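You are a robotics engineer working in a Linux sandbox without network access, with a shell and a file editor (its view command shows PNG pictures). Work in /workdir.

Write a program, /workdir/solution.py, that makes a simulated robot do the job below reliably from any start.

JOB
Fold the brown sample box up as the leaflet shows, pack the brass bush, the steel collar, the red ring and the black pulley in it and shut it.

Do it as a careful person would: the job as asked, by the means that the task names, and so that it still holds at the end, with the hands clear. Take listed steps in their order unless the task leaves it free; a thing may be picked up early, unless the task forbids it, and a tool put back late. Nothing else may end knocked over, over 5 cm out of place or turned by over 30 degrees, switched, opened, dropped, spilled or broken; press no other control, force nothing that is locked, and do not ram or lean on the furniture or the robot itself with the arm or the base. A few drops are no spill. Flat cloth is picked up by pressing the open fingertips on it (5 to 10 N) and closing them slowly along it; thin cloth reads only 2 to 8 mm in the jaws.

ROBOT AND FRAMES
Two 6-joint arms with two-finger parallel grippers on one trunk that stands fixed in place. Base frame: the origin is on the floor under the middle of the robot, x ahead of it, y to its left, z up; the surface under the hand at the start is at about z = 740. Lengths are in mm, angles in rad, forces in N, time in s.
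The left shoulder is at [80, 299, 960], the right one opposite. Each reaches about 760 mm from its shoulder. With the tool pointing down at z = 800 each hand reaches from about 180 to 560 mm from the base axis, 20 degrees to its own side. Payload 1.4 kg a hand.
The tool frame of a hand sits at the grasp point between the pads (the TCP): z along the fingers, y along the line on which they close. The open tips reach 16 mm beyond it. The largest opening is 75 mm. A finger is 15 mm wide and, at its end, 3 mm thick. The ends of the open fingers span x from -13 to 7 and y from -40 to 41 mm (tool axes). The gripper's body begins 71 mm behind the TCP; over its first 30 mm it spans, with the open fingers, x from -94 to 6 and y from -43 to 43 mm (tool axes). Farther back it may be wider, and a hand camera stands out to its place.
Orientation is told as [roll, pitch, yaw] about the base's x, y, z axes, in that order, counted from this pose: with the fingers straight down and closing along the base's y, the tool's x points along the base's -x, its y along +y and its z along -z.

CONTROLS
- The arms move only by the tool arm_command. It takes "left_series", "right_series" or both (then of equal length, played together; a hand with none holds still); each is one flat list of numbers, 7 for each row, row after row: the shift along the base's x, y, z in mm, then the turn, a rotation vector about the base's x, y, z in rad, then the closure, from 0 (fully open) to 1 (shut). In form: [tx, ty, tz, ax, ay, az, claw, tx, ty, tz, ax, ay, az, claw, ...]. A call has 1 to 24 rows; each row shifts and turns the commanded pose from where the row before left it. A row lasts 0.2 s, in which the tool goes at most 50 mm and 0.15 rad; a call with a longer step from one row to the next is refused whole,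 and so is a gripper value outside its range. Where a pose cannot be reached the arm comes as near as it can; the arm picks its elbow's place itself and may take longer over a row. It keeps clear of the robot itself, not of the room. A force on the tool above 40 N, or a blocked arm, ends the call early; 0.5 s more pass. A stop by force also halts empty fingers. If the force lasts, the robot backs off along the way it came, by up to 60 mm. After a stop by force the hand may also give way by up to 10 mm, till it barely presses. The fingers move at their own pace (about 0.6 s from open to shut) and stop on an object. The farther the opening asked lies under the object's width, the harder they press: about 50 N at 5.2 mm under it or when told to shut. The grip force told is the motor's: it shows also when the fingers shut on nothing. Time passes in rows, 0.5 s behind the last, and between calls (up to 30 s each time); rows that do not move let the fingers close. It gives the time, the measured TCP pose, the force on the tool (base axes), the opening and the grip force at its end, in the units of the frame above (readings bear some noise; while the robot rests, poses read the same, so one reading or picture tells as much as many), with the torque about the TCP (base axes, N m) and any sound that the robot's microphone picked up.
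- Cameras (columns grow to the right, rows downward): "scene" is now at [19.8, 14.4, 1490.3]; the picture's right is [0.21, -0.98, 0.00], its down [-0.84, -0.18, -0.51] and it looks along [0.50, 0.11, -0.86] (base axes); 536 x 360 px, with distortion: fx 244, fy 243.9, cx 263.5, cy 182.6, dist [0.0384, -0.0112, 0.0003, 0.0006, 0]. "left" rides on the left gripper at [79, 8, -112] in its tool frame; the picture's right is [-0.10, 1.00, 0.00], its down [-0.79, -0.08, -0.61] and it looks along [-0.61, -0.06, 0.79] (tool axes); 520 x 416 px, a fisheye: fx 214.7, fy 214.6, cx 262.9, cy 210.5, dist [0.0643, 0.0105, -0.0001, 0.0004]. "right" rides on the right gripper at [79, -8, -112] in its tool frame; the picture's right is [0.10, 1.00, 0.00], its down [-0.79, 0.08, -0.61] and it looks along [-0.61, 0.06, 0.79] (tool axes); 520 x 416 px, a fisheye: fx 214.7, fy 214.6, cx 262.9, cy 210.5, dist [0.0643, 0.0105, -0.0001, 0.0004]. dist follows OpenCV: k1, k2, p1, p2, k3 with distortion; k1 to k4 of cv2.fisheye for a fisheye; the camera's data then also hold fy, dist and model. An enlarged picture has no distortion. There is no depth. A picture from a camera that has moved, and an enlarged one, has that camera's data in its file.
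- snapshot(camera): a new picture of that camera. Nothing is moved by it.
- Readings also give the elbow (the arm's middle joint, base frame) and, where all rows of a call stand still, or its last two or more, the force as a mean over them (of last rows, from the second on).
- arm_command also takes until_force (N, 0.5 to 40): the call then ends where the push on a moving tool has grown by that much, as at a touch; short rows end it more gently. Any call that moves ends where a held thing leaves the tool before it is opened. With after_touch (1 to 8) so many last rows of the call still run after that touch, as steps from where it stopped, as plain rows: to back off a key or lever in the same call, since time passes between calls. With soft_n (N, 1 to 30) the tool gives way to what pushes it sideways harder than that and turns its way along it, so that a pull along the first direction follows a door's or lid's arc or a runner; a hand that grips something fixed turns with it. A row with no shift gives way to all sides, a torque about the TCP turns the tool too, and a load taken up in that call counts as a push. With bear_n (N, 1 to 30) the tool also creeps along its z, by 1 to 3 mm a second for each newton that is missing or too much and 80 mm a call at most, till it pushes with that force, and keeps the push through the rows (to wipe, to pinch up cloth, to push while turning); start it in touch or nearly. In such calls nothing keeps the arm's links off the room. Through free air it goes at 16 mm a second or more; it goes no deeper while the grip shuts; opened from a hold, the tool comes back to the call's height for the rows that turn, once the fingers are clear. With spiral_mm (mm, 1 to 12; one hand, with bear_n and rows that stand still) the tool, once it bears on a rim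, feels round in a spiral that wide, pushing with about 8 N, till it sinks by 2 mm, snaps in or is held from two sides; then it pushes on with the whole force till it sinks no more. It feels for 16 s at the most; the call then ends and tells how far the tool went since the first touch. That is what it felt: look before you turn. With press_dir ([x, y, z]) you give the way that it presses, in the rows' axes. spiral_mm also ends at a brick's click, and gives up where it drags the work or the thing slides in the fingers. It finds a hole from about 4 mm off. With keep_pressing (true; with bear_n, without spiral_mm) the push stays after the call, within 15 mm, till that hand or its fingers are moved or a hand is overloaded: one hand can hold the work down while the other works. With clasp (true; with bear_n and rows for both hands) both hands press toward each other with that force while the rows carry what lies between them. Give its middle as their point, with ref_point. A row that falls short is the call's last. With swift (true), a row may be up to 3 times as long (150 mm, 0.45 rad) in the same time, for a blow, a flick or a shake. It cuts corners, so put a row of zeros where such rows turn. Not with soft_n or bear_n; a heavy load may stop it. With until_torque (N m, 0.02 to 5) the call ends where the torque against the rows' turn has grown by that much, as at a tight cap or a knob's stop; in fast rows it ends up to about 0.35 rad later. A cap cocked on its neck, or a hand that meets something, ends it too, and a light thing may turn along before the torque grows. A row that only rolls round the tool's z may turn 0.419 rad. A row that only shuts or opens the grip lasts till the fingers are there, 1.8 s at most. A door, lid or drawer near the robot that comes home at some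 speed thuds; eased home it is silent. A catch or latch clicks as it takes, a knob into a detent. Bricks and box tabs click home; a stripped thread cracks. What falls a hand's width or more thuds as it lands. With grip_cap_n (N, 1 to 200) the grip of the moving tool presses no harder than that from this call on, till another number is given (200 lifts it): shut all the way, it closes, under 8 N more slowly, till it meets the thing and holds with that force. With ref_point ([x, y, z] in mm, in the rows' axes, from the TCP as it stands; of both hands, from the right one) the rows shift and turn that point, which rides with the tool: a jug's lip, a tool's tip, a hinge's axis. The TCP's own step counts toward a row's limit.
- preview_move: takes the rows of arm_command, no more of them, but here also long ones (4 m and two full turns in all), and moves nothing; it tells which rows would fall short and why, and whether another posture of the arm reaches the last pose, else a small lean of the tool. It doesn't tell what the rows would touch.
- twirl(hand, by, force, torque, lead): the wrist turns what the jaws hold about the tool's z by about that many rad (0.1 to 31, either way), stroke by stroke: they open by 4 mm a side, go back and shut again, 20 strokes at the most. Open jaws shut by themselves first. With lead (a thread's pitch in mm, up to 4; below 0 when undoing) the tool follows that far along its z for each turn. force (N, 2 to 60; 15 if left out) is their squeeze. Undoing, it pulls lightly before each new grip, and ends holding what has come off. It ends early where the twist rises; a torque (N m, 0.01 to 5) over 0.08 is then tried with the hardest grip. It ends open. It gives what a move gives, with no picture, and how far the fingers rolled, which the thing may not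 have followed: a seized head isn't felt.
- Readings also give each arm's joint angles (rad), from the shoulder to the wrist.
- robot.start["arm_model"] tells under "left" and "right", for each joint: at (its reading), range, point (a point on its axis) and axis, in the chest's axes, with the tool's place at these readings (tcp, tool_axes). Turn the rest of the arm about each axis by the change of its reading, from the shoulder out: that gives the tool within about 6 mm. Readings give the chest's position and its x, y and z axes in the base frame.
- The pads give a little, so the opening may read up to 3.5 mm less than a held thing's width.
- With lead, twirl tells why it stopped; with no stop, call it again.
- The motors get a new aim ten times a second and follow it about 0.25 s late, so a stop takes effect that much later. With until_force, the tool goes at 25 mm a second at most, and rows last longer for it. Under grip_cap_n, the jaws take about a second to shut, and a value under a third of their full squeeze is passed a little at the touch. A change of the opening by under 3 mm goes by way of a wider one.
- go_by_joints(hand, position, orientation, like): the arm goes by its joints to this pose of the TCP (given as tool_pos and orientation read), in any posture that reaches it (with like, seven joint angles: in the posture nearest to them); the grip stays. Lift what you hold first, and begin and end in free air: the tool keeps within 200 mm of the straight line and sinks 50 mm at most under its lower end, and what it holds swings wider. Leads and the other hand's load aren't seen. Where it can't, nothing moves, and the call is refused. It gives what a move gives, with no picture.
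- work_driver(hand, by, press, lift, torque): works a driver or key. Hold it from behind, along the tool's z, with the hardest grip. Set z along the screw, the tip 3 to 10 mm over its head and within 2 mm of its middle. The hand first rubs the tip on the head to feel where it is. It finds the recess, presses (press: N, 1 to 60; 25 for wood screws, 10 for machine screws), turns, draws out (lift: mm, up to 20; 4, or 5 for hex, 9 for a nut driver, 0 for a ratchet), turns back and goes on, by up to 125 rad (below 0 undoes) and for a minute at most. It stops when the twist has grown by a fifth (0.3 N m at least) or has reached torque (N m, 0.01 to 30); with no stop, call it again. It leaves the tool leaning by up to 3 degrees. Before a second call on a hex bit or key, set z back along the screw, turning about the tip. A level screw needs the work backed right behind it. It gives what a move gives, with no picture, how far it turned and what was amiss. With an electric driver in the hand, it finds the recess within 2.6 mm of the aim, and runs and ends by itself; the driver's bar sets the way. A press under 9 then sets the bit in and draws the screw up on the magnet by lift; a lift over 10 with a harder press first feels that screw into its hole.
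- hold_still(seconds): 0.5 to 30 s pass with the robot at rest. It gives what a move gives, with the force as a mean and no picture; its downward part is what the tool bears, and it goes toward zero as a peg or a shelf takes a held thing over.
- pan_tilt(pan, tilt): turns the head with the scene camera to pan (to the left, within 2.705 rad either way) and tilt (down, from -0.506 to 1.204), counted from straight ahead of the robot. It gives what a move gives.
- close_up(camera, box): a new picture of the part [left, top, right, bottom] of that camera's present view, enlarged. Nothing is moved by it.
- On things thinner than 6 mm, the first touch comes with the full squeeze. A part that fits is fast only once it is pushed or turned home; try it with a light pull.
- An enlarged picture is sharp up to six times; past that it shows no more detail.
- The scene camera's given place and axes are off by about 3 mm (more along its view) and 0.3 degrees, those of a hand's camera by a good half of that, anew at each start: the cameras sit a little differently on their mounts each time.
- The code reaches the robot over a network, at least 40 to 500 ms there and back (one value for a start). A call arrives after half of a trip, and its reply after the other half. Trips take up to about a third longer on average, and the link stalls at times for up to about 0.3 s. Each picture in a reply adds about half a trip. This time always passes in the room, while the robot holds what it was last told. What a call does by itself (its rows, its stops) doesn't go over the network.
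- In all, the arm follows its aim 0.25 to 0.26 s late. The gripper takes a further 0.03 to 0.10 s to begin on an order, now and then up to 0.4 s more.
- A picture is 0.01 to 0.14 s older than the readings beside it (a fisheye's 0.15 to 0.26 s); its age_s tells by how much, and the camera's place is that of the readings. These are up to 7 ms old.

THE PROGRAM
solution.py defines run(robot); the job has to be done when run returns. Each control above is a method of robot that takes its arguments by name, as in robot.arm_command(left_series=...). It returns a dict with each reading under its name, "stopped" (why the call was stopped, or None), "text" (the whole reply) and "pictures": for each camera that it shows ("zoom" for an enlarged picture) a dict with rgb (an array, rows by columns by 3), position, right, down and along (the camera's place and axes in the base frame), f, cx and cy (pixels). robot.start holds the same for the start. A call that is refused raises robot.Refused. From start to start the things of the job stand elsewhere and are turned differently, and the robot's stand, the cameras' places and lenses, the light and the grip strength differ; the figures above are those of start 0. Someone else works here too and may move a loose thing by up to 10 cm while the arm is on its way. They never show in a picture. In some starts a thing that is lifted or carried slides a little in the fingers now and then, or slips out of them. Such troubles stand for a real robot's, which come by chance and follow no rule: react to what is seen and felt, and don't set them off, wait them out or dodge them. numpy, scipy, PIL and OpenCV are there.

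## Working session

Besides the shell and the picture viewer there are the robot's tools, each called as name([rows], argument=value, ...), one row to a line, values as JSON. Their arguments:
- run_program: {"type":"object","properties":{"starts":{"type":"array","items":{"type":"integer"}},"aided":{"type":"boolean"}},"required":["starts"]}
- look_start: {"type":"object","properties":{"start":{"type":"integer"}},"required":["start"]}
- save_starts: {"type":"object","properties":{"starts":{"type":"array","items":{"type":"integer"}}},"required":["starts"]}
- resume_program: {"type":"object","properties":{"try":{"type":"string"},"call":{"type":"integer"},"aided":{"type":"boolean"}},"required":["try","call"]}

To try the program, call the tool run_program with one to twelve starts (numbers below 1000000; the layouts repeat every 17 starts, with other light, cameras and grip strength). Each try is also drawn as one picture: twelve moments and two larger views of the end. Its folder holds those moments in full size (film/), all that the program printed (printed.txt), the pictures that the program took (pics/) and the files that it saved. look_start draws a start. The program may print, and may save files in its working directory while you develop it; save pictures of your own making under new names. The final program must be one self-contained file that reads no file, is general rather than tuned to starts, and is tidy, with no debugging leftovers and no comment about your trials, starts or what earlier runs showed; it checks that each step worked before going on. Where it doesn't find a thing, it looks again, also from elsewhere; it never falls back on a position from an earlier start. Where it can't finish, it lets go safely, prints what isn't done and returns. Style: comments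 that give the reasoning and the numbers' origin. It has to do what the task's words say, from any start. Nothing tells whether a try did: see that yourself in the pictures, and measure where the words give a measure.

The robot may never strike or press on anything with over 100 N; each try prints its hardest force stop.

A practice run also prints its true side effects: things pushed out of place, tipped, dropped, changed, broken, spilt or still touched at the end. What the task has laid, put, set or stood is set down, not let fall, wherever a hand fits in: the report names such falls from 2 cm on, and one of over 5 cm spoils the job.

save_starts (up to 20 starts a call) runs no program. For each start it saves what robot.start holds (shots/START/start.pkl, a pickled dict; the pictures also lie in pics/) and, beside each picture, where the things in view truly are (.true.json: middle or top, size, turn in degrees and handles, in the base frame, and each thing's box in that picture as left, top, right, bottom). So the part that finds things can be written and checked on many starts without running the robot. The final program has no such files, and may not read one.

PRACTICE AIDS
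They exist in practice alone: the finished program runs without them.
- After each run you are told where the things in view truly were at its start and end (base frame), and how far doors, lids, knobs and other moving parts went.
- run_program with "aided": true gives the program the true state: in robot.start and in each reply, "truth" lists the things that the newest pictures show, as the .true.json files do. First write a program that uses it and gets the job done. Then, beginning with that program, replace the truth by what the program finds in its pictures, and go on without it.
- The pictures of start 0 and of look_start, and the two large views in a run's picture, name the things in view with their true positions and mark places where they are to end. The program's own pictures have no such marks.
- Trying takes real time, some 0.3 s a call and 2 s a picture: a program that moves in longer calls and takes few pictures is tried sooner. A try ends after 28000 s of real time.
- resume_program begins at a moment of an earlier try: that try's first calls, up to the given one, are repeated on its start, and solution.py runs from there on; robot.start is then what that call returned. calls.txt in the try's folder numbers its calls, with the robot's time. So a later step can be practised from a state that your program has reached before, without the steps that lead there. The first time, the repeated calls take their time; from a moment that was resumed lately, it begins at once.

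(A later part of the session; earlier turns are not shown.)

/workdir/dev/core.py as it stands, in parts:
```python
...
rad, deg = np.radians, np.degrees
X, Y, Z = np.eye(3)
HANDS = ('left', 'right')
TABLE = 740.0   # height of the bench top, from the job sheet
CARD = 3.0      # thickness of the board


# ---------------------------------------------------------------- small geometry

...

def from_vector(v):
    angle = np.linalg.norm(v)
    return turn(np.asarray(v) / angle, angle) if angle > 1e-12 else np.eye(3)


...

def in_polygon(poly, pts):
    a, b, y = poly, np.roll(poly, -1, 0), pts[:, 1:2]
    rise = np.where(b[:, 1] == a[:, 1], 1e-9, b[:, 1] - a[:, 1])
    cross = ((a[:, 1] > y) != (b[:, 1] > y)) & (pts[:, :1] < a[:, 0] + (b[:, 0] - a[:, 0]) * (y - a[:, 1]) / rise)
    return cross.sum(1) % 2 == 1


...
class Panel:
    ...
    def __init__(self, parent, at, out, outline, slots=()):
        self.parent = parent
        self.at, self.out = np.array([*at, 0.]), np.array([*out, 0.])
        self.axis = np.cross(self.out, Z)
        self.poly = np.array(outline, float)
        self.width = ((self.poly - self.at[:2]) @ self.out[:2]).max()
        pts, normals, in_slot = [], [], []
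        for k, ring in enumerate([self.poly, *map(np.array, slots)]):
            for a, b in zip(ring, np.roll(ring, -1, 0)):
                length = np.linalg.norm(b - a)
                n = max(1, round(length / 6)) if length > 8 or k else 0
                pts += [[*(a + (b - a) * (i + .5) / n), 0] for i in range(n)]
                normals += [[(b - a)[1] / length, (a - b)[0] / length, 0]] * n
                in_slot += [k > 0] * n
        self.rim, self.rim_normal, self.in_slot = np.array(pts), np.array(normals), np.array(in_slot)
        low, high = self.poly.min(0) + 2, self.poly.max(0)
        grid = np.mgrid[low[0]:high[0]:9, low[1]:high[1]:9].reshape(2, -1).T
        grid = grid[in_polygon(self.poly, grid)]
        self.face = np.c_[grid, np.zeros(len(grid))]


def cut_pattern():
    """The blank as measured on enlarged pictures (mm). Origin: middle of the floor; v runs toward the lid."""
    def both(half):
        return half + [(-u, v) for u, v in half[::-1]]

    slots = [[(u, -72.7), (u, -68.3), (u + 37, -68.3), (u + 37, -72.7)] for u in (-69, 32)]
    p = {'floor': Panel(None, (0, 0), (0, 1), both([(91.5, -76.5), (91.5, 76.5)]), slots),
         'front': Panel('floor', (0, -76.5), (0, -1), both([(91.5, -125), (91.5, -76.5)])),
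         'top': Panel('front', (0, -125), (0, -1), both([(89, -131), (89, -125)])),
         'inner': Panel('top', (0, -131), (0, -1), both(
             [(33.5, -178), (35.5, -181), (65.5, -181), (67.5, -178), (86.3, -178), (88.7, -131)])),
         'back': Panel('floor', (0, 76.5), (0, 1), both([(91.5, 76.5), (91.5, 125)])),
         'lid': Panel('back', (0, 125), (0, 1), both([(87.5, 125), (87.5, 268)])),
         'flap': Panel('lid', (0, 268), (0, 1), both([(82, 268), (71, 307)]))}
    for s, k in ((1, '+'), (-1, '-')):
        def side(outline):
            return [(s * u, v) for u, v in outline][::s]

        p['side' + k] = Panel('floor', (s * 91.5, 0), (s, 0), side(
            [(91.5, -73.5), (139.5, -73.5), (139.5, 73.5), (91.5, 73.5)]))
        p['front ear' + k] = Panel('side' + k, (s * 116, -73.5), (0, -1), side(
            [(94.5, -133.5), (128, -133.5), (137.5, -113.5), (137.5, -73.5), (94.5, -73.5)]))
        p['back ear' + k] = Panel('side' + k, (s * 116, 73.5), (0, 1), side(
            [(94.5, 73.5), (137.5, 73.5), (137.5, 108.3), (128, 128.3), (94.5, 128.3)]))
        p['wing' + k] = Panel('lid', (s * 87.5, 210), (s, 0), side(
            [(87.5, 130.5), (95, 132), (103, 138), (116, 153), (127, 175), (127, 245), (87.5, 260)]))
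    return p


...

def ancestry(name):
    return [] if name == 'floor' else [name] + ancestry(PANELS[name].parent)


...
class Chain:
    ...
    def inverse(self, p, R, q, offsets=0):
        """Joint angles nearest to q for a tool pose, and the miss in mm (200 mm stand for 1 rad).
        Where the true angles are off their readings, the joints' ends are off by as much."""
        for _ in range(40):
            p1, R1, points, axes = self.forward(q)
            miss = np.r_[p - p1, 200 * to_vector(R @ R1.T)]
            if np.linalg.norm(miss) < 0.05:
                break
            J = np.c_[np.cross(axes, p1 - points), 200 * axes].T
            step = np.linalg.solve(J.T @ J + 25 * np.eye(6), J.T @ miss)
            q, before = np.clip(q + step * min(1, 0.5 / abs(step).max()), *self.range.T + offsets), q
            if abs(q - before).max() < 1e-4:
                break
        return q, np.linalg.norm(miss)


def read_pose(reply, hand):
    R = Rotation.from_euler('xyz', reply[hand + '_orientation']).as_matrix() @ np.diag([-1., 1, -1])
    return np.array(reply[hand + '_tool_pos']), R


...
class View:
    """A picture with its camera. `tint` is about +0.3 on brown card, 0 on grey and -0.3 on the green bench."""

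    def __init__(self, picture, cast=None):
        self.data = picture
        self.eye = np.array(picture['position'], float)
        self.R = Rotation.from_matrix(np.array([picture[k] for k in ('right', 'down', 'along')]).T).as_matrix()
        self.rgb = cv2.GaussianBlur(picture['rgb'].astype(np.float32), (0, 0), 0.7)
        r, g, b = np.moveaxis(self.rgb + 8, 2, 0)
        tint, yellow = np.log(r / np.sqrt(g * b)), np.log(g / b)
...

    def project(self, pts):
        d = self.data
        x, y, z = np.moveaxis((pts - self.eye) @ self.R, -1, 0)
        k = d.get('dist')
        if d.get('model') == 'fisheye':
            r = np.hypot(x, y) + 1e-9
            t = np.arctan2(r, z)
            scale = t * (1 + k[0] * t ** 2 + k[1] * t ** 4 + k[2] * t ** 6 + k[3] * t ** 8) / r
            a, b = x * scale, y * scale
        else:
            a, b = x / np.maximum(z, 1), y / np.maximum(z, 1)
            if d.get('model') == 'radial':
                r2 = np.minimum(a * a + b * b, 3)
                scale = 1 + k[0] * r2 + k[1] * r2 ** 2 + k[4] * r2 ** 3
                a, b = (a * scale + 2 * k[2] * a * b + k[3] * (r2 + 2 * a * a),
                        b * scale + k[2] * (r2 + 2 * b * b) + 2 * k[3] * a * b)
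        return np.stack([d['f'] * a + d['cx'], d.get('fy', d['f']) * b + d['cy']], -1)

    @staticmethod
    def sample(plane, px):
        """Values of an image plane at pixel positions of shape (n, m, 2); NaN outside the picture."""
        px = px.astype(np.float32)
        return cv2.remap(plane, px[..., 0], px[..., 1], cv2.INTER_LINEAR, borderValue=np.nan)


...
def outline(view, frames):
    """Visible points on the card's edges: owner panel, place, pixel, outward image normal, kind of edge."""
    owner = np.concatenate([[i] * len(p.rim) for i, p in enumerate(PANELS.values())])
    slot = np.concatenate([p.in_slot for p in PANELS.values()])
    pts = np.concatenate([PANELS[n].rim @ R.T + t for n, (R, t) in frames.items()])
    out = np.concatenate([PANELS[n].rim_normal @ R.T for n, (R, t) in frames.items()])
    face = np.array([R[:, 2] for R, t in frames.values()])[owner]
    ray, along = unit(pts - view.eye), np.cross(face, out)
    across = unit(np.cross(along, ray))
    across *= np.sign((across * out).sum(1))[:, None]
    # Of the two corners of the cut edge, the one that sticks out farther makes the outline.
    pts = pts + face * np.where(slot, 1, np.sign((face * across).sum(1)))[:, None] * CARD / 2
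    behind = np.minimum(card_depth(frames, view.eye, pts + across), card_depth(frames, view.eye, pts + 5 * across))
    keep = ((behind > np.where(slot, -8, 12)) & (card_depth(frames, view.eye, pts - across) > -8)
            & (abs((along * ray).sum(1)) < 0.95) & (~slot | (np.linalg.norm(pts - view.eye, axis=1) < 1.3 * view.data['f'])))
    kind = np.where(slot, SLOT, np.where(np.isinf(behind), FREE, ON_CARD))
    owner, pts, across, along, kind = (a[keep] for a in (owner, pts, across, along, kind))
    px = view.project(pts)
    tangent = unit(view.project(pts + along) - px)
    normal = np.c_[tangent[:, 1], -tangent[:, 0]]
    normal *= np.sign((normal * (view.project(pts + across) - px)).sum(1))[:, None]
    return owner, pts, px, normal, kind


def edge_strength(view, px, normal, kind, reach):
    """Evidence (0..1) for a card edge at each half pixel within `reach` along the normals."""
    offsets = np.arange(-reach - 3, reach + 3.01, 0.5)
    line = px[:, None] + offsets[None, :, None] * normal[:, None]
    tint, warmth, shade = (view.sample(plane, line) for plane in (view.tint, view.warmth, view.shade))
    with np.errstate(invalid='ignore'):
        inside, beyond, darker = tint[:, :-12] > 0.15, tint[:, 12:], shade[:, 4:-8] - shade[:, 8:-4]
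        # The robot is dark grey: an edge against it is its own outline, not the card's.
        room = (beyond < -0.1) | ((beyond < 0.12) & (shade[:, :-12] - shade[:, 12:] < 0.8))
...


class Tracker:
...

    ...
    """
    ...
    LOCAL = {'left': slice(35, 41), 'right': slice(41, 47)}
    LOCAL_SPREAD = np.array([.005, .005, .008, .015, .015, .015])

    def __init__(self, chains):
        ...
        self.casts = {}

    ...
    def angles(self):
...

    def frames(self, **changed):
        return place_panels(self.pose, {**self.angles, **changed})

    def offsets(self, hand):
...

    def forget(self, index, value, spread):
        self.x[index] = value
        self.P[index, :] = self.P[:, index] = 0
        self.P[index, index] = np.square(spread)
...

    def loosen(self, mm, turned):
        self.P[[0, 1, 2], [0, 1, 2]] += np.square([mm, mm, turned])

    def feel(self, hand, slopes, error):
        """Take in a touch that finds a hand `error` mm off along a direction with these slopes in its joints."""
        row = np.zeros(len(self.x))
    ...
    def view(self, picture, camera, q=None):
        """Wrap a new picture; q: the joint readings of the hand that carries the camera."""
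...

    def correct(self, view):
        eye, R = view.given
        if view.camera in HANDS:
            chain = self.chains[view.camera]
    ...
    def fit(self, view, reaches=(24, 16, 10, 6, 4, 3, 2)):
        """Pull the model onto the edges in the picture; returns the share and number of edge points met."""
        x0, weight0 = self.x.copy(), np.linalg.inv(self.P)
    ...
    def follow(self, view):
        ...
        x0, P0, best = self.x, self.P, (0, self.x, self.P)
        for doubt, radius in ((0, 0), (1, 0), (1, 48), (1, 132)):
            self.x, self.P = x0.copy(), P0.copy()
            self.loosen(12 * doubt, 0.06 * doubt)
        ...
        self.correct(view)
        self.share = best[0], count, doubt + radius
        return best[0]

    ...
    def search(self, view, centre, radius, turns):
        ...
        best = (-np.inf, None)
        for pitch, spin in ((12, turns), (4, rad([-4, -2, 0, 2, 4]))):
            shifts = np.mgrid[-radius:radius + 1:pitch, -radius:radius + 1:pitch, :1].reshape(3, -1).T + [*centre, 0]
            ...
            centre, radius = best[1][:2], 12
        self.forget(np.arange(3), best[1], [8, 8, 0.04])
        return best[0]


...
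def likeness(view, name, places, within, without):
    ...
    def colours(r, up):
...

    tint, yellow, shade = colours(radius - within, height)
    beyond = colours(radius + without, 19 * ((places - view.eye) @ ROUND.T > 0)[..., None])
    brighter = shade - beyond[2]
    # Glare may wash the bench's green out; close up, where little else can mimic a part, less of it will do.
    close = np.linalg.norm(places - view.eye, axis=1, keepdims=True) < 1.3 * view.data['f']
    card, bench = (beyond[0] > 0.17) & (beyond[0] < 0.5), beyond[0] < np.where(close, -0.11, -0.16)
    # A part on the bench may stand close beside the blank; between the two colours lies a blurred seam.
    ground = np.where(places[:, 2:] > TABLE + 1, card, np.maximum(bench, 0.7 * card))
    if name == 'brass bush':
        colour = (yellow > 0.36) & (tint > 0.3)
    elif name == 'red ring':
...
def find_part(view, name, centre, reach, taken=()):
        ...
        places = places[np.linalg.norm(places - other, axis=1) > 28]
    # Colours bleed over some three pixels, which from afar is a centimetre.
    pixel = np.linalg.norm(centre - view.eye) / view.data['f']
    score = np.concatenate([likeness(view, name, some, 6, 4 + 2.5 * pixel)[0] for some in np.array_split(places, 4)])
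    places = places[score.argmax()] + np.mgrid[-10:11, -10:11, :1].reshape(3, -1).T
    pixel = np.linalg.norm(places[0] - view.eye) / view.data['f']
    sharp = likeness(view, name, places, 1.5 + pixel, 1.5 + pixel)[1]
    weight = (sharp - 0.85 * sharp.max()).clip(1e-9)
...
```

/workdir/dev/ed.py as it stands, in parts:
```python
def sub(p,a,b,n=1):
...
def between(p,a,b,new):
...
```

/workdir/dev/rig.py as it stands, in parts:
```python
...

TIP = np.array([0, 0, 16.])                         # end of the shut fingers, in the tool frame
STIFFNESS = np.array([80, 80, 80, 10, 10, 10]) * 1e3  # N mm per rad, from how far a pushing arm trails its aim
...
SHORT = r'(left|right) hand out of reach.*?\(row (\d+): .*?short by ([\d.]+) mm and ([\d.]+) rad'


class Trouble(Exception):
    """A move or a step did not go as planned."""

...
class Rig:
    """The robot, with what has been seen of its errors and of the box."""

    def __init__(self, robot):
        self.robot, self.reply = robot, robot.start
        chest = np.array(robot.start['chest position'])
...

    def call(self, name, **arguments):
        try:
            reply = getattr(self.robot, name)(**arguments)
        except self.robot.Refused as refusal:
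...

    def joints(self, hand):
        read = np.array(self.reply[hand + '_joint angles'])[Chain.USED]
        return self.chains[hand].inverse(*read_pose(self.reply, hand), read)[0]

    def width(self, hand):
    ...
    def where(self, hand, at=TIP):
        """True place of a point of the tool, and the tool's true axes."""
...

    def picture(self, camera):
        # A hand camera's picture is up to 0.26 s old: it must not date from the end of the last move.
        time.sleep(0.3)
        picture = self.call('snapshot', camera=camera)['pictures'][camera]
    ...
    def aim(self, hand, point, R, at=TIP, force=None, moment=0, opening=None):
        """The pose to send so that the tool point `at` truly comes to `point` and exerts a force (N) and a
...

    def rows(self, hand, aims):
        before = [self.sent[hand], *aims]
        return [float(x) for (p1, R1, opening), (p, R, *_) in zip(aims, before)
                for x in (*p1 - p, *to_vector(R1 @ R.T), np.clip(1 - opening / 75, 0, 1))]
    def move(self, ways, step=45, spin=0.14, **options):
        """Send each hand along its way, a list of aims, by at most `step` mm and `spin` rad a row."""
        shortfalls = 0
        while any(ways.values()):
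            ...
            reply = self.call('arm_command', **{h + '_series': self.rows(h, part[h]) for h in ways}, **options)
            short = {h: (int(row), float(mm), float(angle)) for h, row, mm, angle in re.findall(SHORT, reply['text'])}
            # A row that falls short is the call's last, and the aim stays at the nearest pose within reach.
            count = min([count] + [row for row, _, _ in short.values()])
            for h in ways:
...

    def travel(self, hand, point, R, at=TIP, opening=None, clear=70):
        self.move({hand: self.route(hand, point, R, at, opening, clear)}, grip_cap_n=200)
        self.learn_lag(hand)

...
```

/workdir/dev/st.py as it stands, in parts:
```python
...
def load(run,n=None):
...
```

View /workdir/v/a.png

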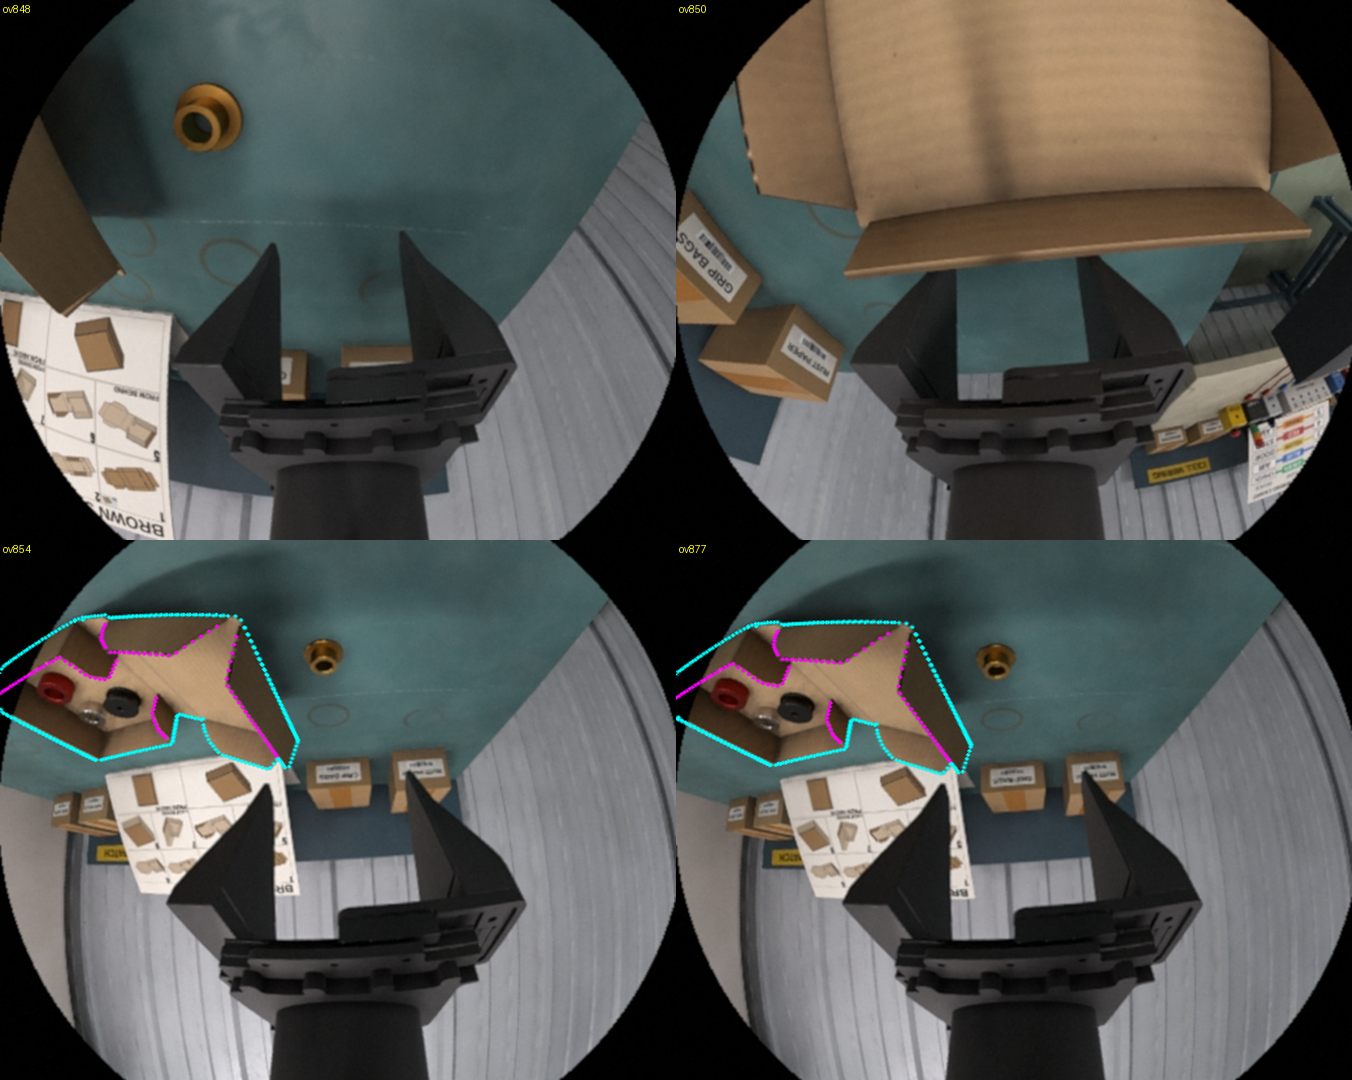

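```bash
cd /workdir; for s in 130:98 130:159 140:81 146:80 147:100 150:129; do d=runs/091_start${s%:*}; n=${s#*:}; echo "== $s"; grep -n -B4 -A1 "> $n stopped" $d/log.txt | cut -c1-170; grep -E "^ *($((n-1))|$n)[ .:]" $d/calls.txt | cut -c1-150; done; grep -h -i "hardest" runs/091_start1*/printed.txt | head -20
```

```text
== 130:98
50-    84 shut side- w62.6 g6 F [-3.3  0.9 22.5] M [-0.5 -4.2  0.2] 
51-    86 held side- w44.4 g15 F [ 0.2  0.9 23.7] M [ 0.5 -5.3  0.8] s-=21.3
52-  look right 0.99 159 d0 #90 t129 box 390,-130,3 (true 394,-130,3 z2 tilt0) s-=6(6)
53-  look right 0.99 177 d0 #92 t132 box 391,-130,3 (true 394,-130,3 z2 tilt0) s-=5(6)
54:   > 98 stopped in row 1 (right hand): the force on the tool passed its limit at 40 N (the readings are from after the stop); the commanded pose is now the measured on
55-  !! 99 TROUBLE stopped in row 1 (right hand): the force on the tool passed its limit at 40 N (the readings are from after the stop); the commanded pose is now the mea
97 137.9 s arm_command
98 139.4 s arm_command
== 130:159
73-    149 caught side- w4.1 g5 F [0.3 0.1 6.5] M [ 0.3 -1.2  0.4] s-=82.8
74-    151 pinched side- w2.3 g25 F [ 0.7 -0.5  3.9] M [-0.3 -1.  -0.3] s-=86.0
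75-    154 over side- w2.3 g25 F [1.4 0.4 9.4] M [ 0.7 -0.3  0. ] fe-=-6.7 s-=139.3 be-=-6.7
76-  look right 0.99 173 d0 #158 t235 box 381,-128,358 (true 386,-129,359 z1 tilt0) s-=80(79)
77:   > 159 stopped in row 11 (right hand): the force on the tool passed its limit at 40 N (the readings are from after the stop); the commanded pose is now the measured 
78-  !! 160 TROUBLE stopped in row 11 (right hand): the force on the tool passed its limit at 40 N (the readings are from after the stop); the commanded pose is now the m
158 234.9 s snapshot
159 237.8 s arm_command
== 140:81
47-  look left 0.99 183 d0 #69 t111 box 401,135,174 (true 398,136,174 z2 tilt0) 
48-  look left 0.99 171 d0 #71 t114 box 388,132,180 (true 386,133,180 z2 tilt0) 
49-  look scene 0.97 254 d0 #74 t119 box 391,131,180 (true 386,133,180 z2 tilt0) 
50-  look left 0.99 150 d0 #76 t124 box 392,132,180 (true 386,133,180 z2 tilt0) 
51:   > 81 stopped in row 1 (left hand): the force on the tool passed its limit at 40 N (the readings are from after the stop); the commanded pose is now the measured one
52-  !! 82 TROUBLE stopped in row 1 (left hand): the force on the tool passed its limit at 40 N (the readings are from after the stop); the commanded pose is now the meas
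80 130.3 s arm_command
81 131.6 s arm_command
== 146:80
49-  look left 0.99 156 d0 #68 t105 box 386,132,179 (true 383,134,178 z2 tilt0) 
50-  look scene 0.97 251 d0 #71 t112 box 381,135,178 (true 383,134,178 z2 tilt0) 
51-  look left 0.99 157 d0 #73 t116 box 380,135,178 (true 383,134,178 z2 tilt0) 
52-    78 shut side+ w61.8 g10 F [-1.9 -0.3 15.7] M [ 0.  -3.4 -0.1] 
53:   > 80 stopped (left hand): the force on the tool passed its limit at 40 N (the readings are from after the stop); the commanded pose is now the measured one
54-    80 held side+ w57.4 g0 F [-0.5  0.3  0. ] M [0.2 0.  0.3] s+=7.4
79 126.4 s arm_command
80 128.6 s hold_still
== 147:100
52-    86 shut side- w67.0 g12 F [-1.8  0.7 21.2] M [-0.3 -1.9  0.1] 
53-    88 held side- w63.8 g10 F [-1.6  0.2 22.4] M [ 0.2 -7.1  0.2] s-=27.1
54-  look right 0.99 166 d0 #92 t134 box 386,-125,1 (true 387,-124,2 z1 tilt0) s-=9(9)
55-  look right 0.98 176 d0 #94 t137 box 386,-125,1 (true 387,-124,2 z1 tilt0) s-=9(9)
56:   > 100 stopped in row 1 (right hand): the force on the tool passed its limit at 40 N (the readings are from after the stop); the commanded pose is now the measured o
57-  !! 101 TROUBLE stopped in row 1 (right hand): the force on the tool passed its limit at 40 N (the readings are from after the stop); the commanded pose is now the me
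99 143.2 s arm_command
100 144.7 s arm_command
== 150:129
62-    115 pinched side+ w4.9 g60 F [-1.9 -0.1 10.4] M [ 0.7 -2.7 -0.8] s+=53.8
63-    118 over side+ w2.0 g60 F [-5.6  2.6 15.2] M [-1.1 -1.7 -0.7] fe+=-7.2 be+=-7.5 s+=139.7
64-  look left 0.99 173 d0 #122 t174 box 373,129,181 (true 385,124,180 z1 tilt0) s+=79(79)
65-  look left 0.97 109 d0 #124 t177 box 372,131,181 (true 385,124,180 z1 tilt0) s+=79(79)
66:   > 129 stopped in row 1 (left hand): the force on the tool passed its limit at 40 N (the readings are from after the stop); the commanded pose is now the measured on
67-  !! 130 TROUBLE stopped in row 1 (left hand): the force on the tool passed its limit at 40 N (the readings are from after the stop); the commanded pose is now the mea
128 183.0 s arm_command
129 184.7 s arm_command
```

```bash
cd /workdir; for s in 146:651 150:637; do d=runs/091_start${s%:*}; n=${s#*:}; echo "== $s"; grep -A22 "> $n " $d/log.txt | grep -v "^  look" | cut -c1-150; done; for d in runs/091_start1*; do echo $d $(grep -E "^ +[0-9]+ part " $d/log.txt | tail -4 | sed -E 's/.*true z \(([0-9.]+), ([0-9]+)\)/\1:\2/' | tr '\n' ' '); done
```

```text
== 146:651
   > 651 heard: thud | stopped in row 11 (right hand): the held thing left the tool; the commanded pose is now the measured one
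  !! 652 stopped in row 11 (right hand): the held thing left the tool; the commanded pose is now the measured one
  !! 654 red ring scene 0.55
  !! 655 red ring left 0.00
  !! 656 red ring right 1.00
    656 part red ring right [ 461.9 -327.     0. ] err [-12.1  -6. ] true z (9.0, 0)
  !! 658 red ring right 1.00
    658 part red ring right [ 458.2 -328.6    0. ] err [-15.8  -7.6] true z (9.0, 0)
    661 ground -3.0 red ring w69.9 g0 F [-1.3  0.   0.7] M [-0.5  0.1 -0.5] 
  !! 661 red ring right 1.00
    661 part red ring right [ 460.3 -328.6    0. ] err [-13.7  -7.6] true z (9.0, 0)
    666 gripped [0.7 1.8 0.6] red ring w44.4 g59 F [-0.9 -0.9  0. ] M [ 0.1 -0.4  0.3] 
    673 set 0.9 red ring w44.4 g59 F [-1.2 -2.   5.1] M [ 0.6 -0.6  0.1] 
  !! 677 red ring right 1.00
    677 part red ring right [419.9 -29.6   3. ] err [-8.1 -3.6] true z (12.0, 0)
  !! 681 brass bush left 1.00
    681 part brass bush left [422.2  37.1   3. ] err [-6.8 -3.9] true z (13.0, 0)
  !! 681 steel collar left 1.00
== 150:637
   > 637 stopped in row 8 (right hand): the held thing left the tool; the commanded pose is now the measured one
  !! 638 stopped in row 8 (right hand): the held thing left the tool; the commanded pose is now the measured one
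  !! 640 red ring scene 0.10
  !! 641 red ring left 0.00
  !! 642 red ring right 1.00
    642 part red ring right [ 464.1 -392.6   -0. ] err [-10.9  11.4] true z (9.0, 0)
  !! 644 red ring right 1.00
    644 part red ring right [ 471.4 -397.6   -0. ] err [-3.6  6.4] true z (9.0, 0)
    647 ground 2.3 red ring w69.6 g0 F [-1.4  1.4  4.5] M [-1.6  0.3 -0.3] 
  !! 647 red ring right 1.00
    647 part red ring right [ 465.4 -396.4   -0. ] err [-9.6  7.6] true z (9.0, 0)
    652 gripped [ 2.1 -0.   0.1] red ring w44.4 g60 F [ 0.2 -0.4  1.2] M [-0.3  0.2  0.1] 
    659 set 3.2 red ring w44.4 g60 F [0.9 0.8 8.2] M [1.8 0.5 0.2] 
  !! 663 red ring right 0.95
    663 part red ring right [431.1 -27.1   3. ] err [-10.9   5.9] true z (12.0, 0)
  !! 667 brass bush left 1.00
    667 part brass bush left [351.7  48.3   3. ] err [-11.3   7.3] true z (13.0, 0)
  !! 667 steel collar left 1.00
runs/091_start130 10.0:0 10.0:0 10.0:0 10.0:0
runs/091_start140 13.0:0 11.0:0 12.0:0 12.0:0
runs/091_start143 13.0:0 11.0:0 12.0:0 12.0:0
runs/091_start144 13.0:0 11.0:0 12.0:0 12.0:0
runs/091_start145 13.0:0 11.0:0 12.0:0 12.0:0
runs/091_start146 13.0:0 11.0:0 12.0:0 12.0:0
runs/091_start147 13.0:0 11.0:0 12.0:0 12.0:0
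runs/091_start148 13.0:0 11.0:0 12.0:0 12.0:0
runs/091_start149 13.0:0 11.0:0 12.0:0 12.0:0
runs/091_start150 13.0:0 11.0:0 12.0:0 12.0:0
runs/091_start152 13.0:0 11.0:0 12.0:0 12.0:0
runs/091_start153 13.0:0 11.0:0 12.0:0 12.0:0
```

```bash
cd /workdir; sed -n 75,90p runs/091_start130/log.txt | cut -c1-200; cat dev/st.py; cd dev; cat > /tmp/q.py <<'E'
from st import *
for n in (157,158,159,160,161):
    g,j=load('091_start130',n)
    p,R=g.where('right');print(n,p,R[:,2],R[:,0],g.width('right'),g.reply['right_force'],np.round(g.reply['right_joint angles'],2).tolist(),g.sent['right'][0])
E
PYTHONPATH=. python3 /tmp/q.py
```

```text
    154 over side- w2.3 g25 F [1.4 0.4 9.4] M [ 0.7 -0.3  0. ] fe-=-6.7 s-=139.3 be-=-6.7
  look right 0.99 173 d0 #158 t235 box 381,-128,358 (true 386,-129,359 z1 tilt0) s-=80(79)
   > 159 stopped in row 11 (right hand): the force on the tool passed its limit at 40 N (the readings are from after the stop); the commanded pose is now the measured one
  !! 160 TROUBLE stopped in row 11 (right hand): the force on the tool passed its limit at 40 N (the readings are from after the stop); the commanded pose is now the measured one @ sides:200 stand_up:
  look scene 0.99 243 d0 #172 t252 box 384,-128,359 (true 386,-129,359 z1 tilt0) s-=80(79)
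  look left 0.98 192 d0 #172 t252 box 384,-128,359 (true 386,-129,359 z1 tilt0) s-=79(79)
  look right 1.00 173 d0 #172 t252 box 384,-129,359 (true 386,-129,359 z1 tilt0) s-=79(79)
  !! 172 == sides
  look right 0.99 121 d0 #174 t258 box 384,-129,359 (true 387,-129,359 z1 tilt0) s-=79(79)
    180 shut side+ w62.1 g9 F [ 2.3 -0.7 20.1] M [-0.8  4.7  0.1] 
    182 held side+ w59.6 g10 F [ 0.6 -0.7 22. ] M [-0.2  7.2 -0.2] s+=24.7
  look right 1.00 150 d0 #186 t279 box 378,-130,358 (true 380,-127,359 z2 tilt0) s+=9(8) s-=78(79)
  look right 0.99 136 d0 #188 t281 box 378,-129,358 (true 380,-127,359 z2 tilt0) s+=8(8) s-=78(79)
    194 shut side+ w45.5 g7 F [-0.9  0.5 13.6] M [0.  2.9 0.3] s+=9.6
    196 held side+ w43.5 g10 F [-0.7  0.5 13. ] M [-0.2  2.7 -0.1] s+=61.0
    200 shut side+ w41.6 g8 F [ 0.2  0.8 12.2] M [ 0.1  2.8 -0.4] s+=27.0
"""load a logged state as an offline rig"""
import sys,pickle,numpy as np
sys.path.insert(0,'/workdir/dev')
from shut import *
np.set_printoptions(precision=1,suppress=True,linewidth=200)
def load(run,n=None):
    f=open(f'/workdir/runs/{run}/state.pkl','rb');d=None
    while True:
        try: key,blob=pickle.load(f)
        except Exception: break
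        d=pickle.loads(blob)
        if n is not None and d['n']>=n: break
    g=Rig.__new__(Rig);g.__dict__.update(d);j=Job(g);j.__dict__.update(d['job']);j.rig=g;j.box=g.box
    return g,jTraceback (most recent call last):
  File "/tmp/q.py", line 1, in <module>
    from st import *
  File "/workdir/dev/st.py", line 4, in <module>
    from shut import *
  File "/workdir/dev/shut.py", line 1, in <module>
    from parts import *
  File "/workdir/dev/parts.py", line 1, in <module>
    from steps import *
  File "/workdir/dev/steps.py", line 1, in <module>
    from rig import *
  File "/workdir/dev/rig.py", line 4, in <module>
    from core import *
  File "/workdir/dev/core.py", line 1, in <module>
    import cv2
ModuleNotFoundError: No module named 'cv2'
```

```bash
cd /workdir
cd dev; for f in core rig steps parts shut lab; do cp $f.py ${f}_091.bak; done
cat > /tmp/e.py <<'E'
from ed import *
f='core.py'
sub(f,'''def from_vector(v):
''','''def from_vector(v):
    """Rotation matrix of a rotation vector."""
''')
sub(f,'''def in_polygon(poly, pts):
''','''def in_polygon(poly, pts):
    """For each point, whether a ray from it crosses the polygon's edge an odd number of times."""
''')
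sub(f,'''        pts, normals, in_slot = [], [], []
''','''        # The rim is sampled every 6 mm and the face every 9 mm: about three pixels of a hand's and the head's camera.
        pts, normals, in_slot = [], [], []
''')
sub(f,'''    """The blank as measured on enlarged pictures (mm). Origin: middle of the floor; v runs toward the lid."""''',
'''    """The blank as measured on enlarged pictures (mm). Origin: middle of the floor; v runs toward the lid.
    Panels that come in pairs are named + and - by their side along u."""''')
sub(f,'''def ancestry(name):
''','''def ancestry(name):
    """The creases between a panel and the floor."""
''')
sub(f,'''            J = np.c_[np.cross(axes, p1 - points), 200 * axes].T
''','''            # Damped steps of half a radian at most stay tame where the arm is stretched out.
            J = np.c_[np.cross(axes, p1 - points), 200 * axes].T
''')
sub(f,'''def read_pose(reply, hand):
''','''def read_pose(reply, hand):
    """TCP and tool axes as the motors tell them."""
''')
sub(f,'''@ np.diag([-1., 1, -1])
    return np.array(reply''','''@ DOWN
    return np.array(reply''')
sub(f,'''HANDS = ('left', 'right')
TABLE = 740.0   # height of the bench top, from the job sheet
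CARD = 3.0      # thickness of the board
''','''HANDS = ('left', 'right')
TABLE = 740.0                  # height of the bench top, from the job sheet
CARD = 3.0                     # thickness of the board, as the jaws read it
DOWN = np.diag([-1., 1, -1])   # tool axes with the fingers straight down
TIP = np.array([0, 0, 16.])    # end of the shut fingers in the tool frame, from the job sheet
''')
sub(f,'''    """A picture with its camera. `tint` is about +0.3 on brown card, 0 on grey and -0.3 on the green bench."""''',
'''    """A picture with its camera. Colours are logarithms of ratios, which light and shadow leave alone:
    `tint` is about +0.3 on brown card, 0 on grey and -0.3 on the green bench; `yellow` is 0.25 on card."""''')
sub(f,'''    def project(self, pts):
''','''    def project(self, pts):
        """Pixel positions of points, by OpenCV's fisheye or radial lens model."""
''')
sub(f,'''    keep = ((behind > np.where''','''    # An edge is of no use where it is hidden, lies right on other card or is seen end-on, nor a slot from so far
    # that it is under three pixels wide.
    keep = ((behind > np.where''')
sub(f,'''& (abs((along * ray).sum(1)) < 0.95) & (~slot | (np.linalg.norm(pts - view.eye, axis=1) < 1.3 * view.data['f'])))''',
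'''& (abs((along * ray).sum(1)) < 0.95) & (~slot | (view.pixel(pts) < 1.3)))''')
sub(f,'''    @staticmethod
    def sample(plane, px):''','''    def pixel(self, pts):
        """How many mm a pixel is wide at these points."""
        return np.linalg.norm(pts - self.eye, axis=-1) / self.data['f']

    @staticmethod
    def sample(plane, px):''')
sub(f,'''    """Evidence (0..1) for a card edge at each half pixel within `reach` along the normals."""''',
'''    """Evidence (0..1) for a card edge at each half pixel within `reach` along the normals: the colours 3 pixels
    to either side have to be right, and the step between them is taken 1 pixel to either side."""''')
sub(f,'''    LOCAL_SPREAD = np.array([.005, .005, .008, .015, .015, .015])
''','''    LOCAL_SPREAD = np.array([.005, .005, .008, .015, .015, .015])   # rad; the wrist's joints are the softest
''')
sub(f,'''    def frames(self, **changed):
''','''    def frames(self, **changed):
        """The panels' frames as they are, or as they would be with some creases at other angles."""
''')
sub(f,'''    def forget(self, index, value, spread):
''','''    def forget(self, index, value, spread):
        """Replace what is known of some states, after the hands have changed them."""
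''')
sub(f,'''    def loosen(self, mm, turned):
''','''    def loosen(self, mm, turned):
        """Allow for the box having slid so far, and turned by so many rad."""
''')
sub(f,'''        """Take in a touch that finds a hand `error` mm off along a direction with these slopes in its joints."""''',
'''        """Take in a touch, good to 1.5 mm, that finds a hand `error` mm off along a direction with these slopes
        in its joints."""''')
sub(f,'''    def correct(self, view):
''','''    def correct(self, view):
        """Move a picture's camera from where the readings put it to where it is now thought to have been."""
''')
sub(f,'''        """Pull the model onto the edges in the picture; returns the share and number of edge points met."""''',
'''        """Pull the model onto the edges in the picture, seeking them within ever fewer pixels.
        Returns the share and the number of edge points met."""''')
sub(f,'''        for doubt, radius in ((0, 0), (1, 0), (1, 48), (1, 132)):
''','''        # The widest search covers the 10 cm by which someone else may have moved the box.
        for doubt, radius in ((0, 0), (1, 0), (1, 48), (1, 132)):
''')
sub(f,'''        self.share = best[0], count, doubt + radius
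''','')
sub(f,'''        self.forget(np.arange(3), best[1], [8, 8, 0.04])
        return best[0]
''','''        self.forget(np.arange(3), best[1], [8, 8, 0.04])
''')
sub(f,'''        for pitch, spin in ((12, turns), (4,''','''        # First on a grid of 12 mm, then on one of 4 mm round the best place.
        for pitch, spin in ((12, turns), (4,''')
sub(f,'''    tint, yellow, shade = colours(radius - within, height)
''','''    # The ground is sampled at the foot on the camera's side, and over the top (19 mm) on the other.
    tint, yellow, shade = colours(radius - within, height)
''')
sub(f,'''    close = np.linalg.norm(places - view.eye, axis=1, keepdims=True) < 1.3 * view.data['f']
''','''    close = view.pixel(places)[:, None] < 1.3
''')
sub(f,'''    if name == 'brass bush':
''','''    # Each limit lies about midway between the part's colour and that of the card.
    if name == 'brass bush':
''')
sub(f,'''    # Colours bleed over some three pixels, which from afar is a centimetre.
    pixel = np.linalg.norm(centre - view.eye) / view.data['f']
''','''    if len(places) < 4:
        return centre, 0
    # Colours bleed over some three pixels, which from afar is a centimetre. So the search, on a grid of 5 mm,
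    # samples well off the rim; the exact place is then where the step right at the rim is sharpest.
    pixel = view.pixel(centre)
''')
sub(f,'''    pixel = np.linalg.norm(places[0] - view.eye) / view.data['f']
''','''    pixel = view.pixel(places[0])
''')

f='rig.py'
between(f,'''TIP = np.array([0, 0, 16.])''','''class Trouble''','''# N mm per rad: a joint's torque over the angle by which it trails its aim. At the tool that is about 0.35 N a mm,
# so steps of 4 mm a row meet a surface gently, and forces are set by aiming beyond it.
STIFFNESS = np.array([80, 80, 80, 10, 10, 10]) * 1e3
FELL_SHORT = r'(left|right) hand out of reach.*?\\(row (\\d+): .*?short by ([\\d.]+) mm and ([\\d.]+) rad'


''')
sub(f,'re.findall(SHORT,','re.findall(FELL_SHORT,')
sub(f,'''    """The robot, with what has been seen of its errors and of the box."""''','''    """The robot, with what has been seen of its errors and of the box.

    Poses are true ones; an aim is what has to be sent for one: (TCP, tool axes, opening or None to keep it).
    """''')
sub(f,'''    def call(self, name, **arguments):
''','''    def call(self, name, **arguments):
        """Use one of the robot's controls; keeps its readings and counts the clicks that it has heard."""
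''')
sub(f,'''    def joints(self, hand):
''','''    def joints(self, hand):
        """The joint angles at which the arm's model agrees with the tool's reading."""
''')
sub(f,'''    def picture(self, camera):
''','''    def picture(self, camera):
        """A new picture, as a View."""
''')
sub(f,'''    def rows(self, hand, aims):
''','''    def rows(self, hand, aims):
        """Aims as the flat series of arm_command."""
''')
sub(f,'''        """Send each hand along its way, a list of aims, by at most `step` mm and `spin` rad a row."""''',
'''        """Send each hand along its way, a list of aims, by at most `step` mm and `spin` rad a row
        (the robot takes 50 mm, 0.15 rad and 24 rows a call)."""''')
sub(f,'''            short = {h: (int(row), float(mm), float(angle)) for h, row, mm, angle in re.findall(FELL_SHORT, reply['text'])}
''','''            short = {h: (int(row), float(mm), float(angle))
                     for h, row, mm, angle in re.findall(FELL_SHORT, reply['text'])}
''')
sub(f,'''    def travel(self, hand, point, R, at=TIP, opening=None, clear=70):
''','''    def travel(self, hand, point, R, at=TIP, opening=None, clear=70):
        """Go to a pose in free air by way of `route`."""
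''')
E
PYTHONPATH=.:$PYTHONPATH python3 /tmp/e.py; cat ed.py; grep -n "class Trouble" -B6 rig.py
```

```text
def sub(p,a,b,n=1):
    p='/workdir/dev/'+p;s=open(p).read();assert s.count(a)==n,(p,a,s.count(a));open(p,'w').write(s.replace(a,b))
def between(p,a,b,new):
    p='/workdir/dev/'+p;s=open(p).read();i=s.index(a);k=s.index(b,i) if b else len(s);open(p,'w').write(s[:i]+new+s[k:])
8-# N mm per rad: a joint's torque over the angle by which it trails its aim. At the tool that is about 0.35 N a mm,
9-# so steps of 4 mm a row meet a surface gently, and forces are set by aiming beyond it.
10-STIFFNESS = np.array([80, 80, 80, 10, 10, 10]) * 1e3
11-FELL_SHORT = r'(left|right) hand out of reach.*?\(row (\d+): .*?short by ([\d.]+) mm and ([\d.]+) rad'
12-
13-
14:class Trouble(Exception):
```

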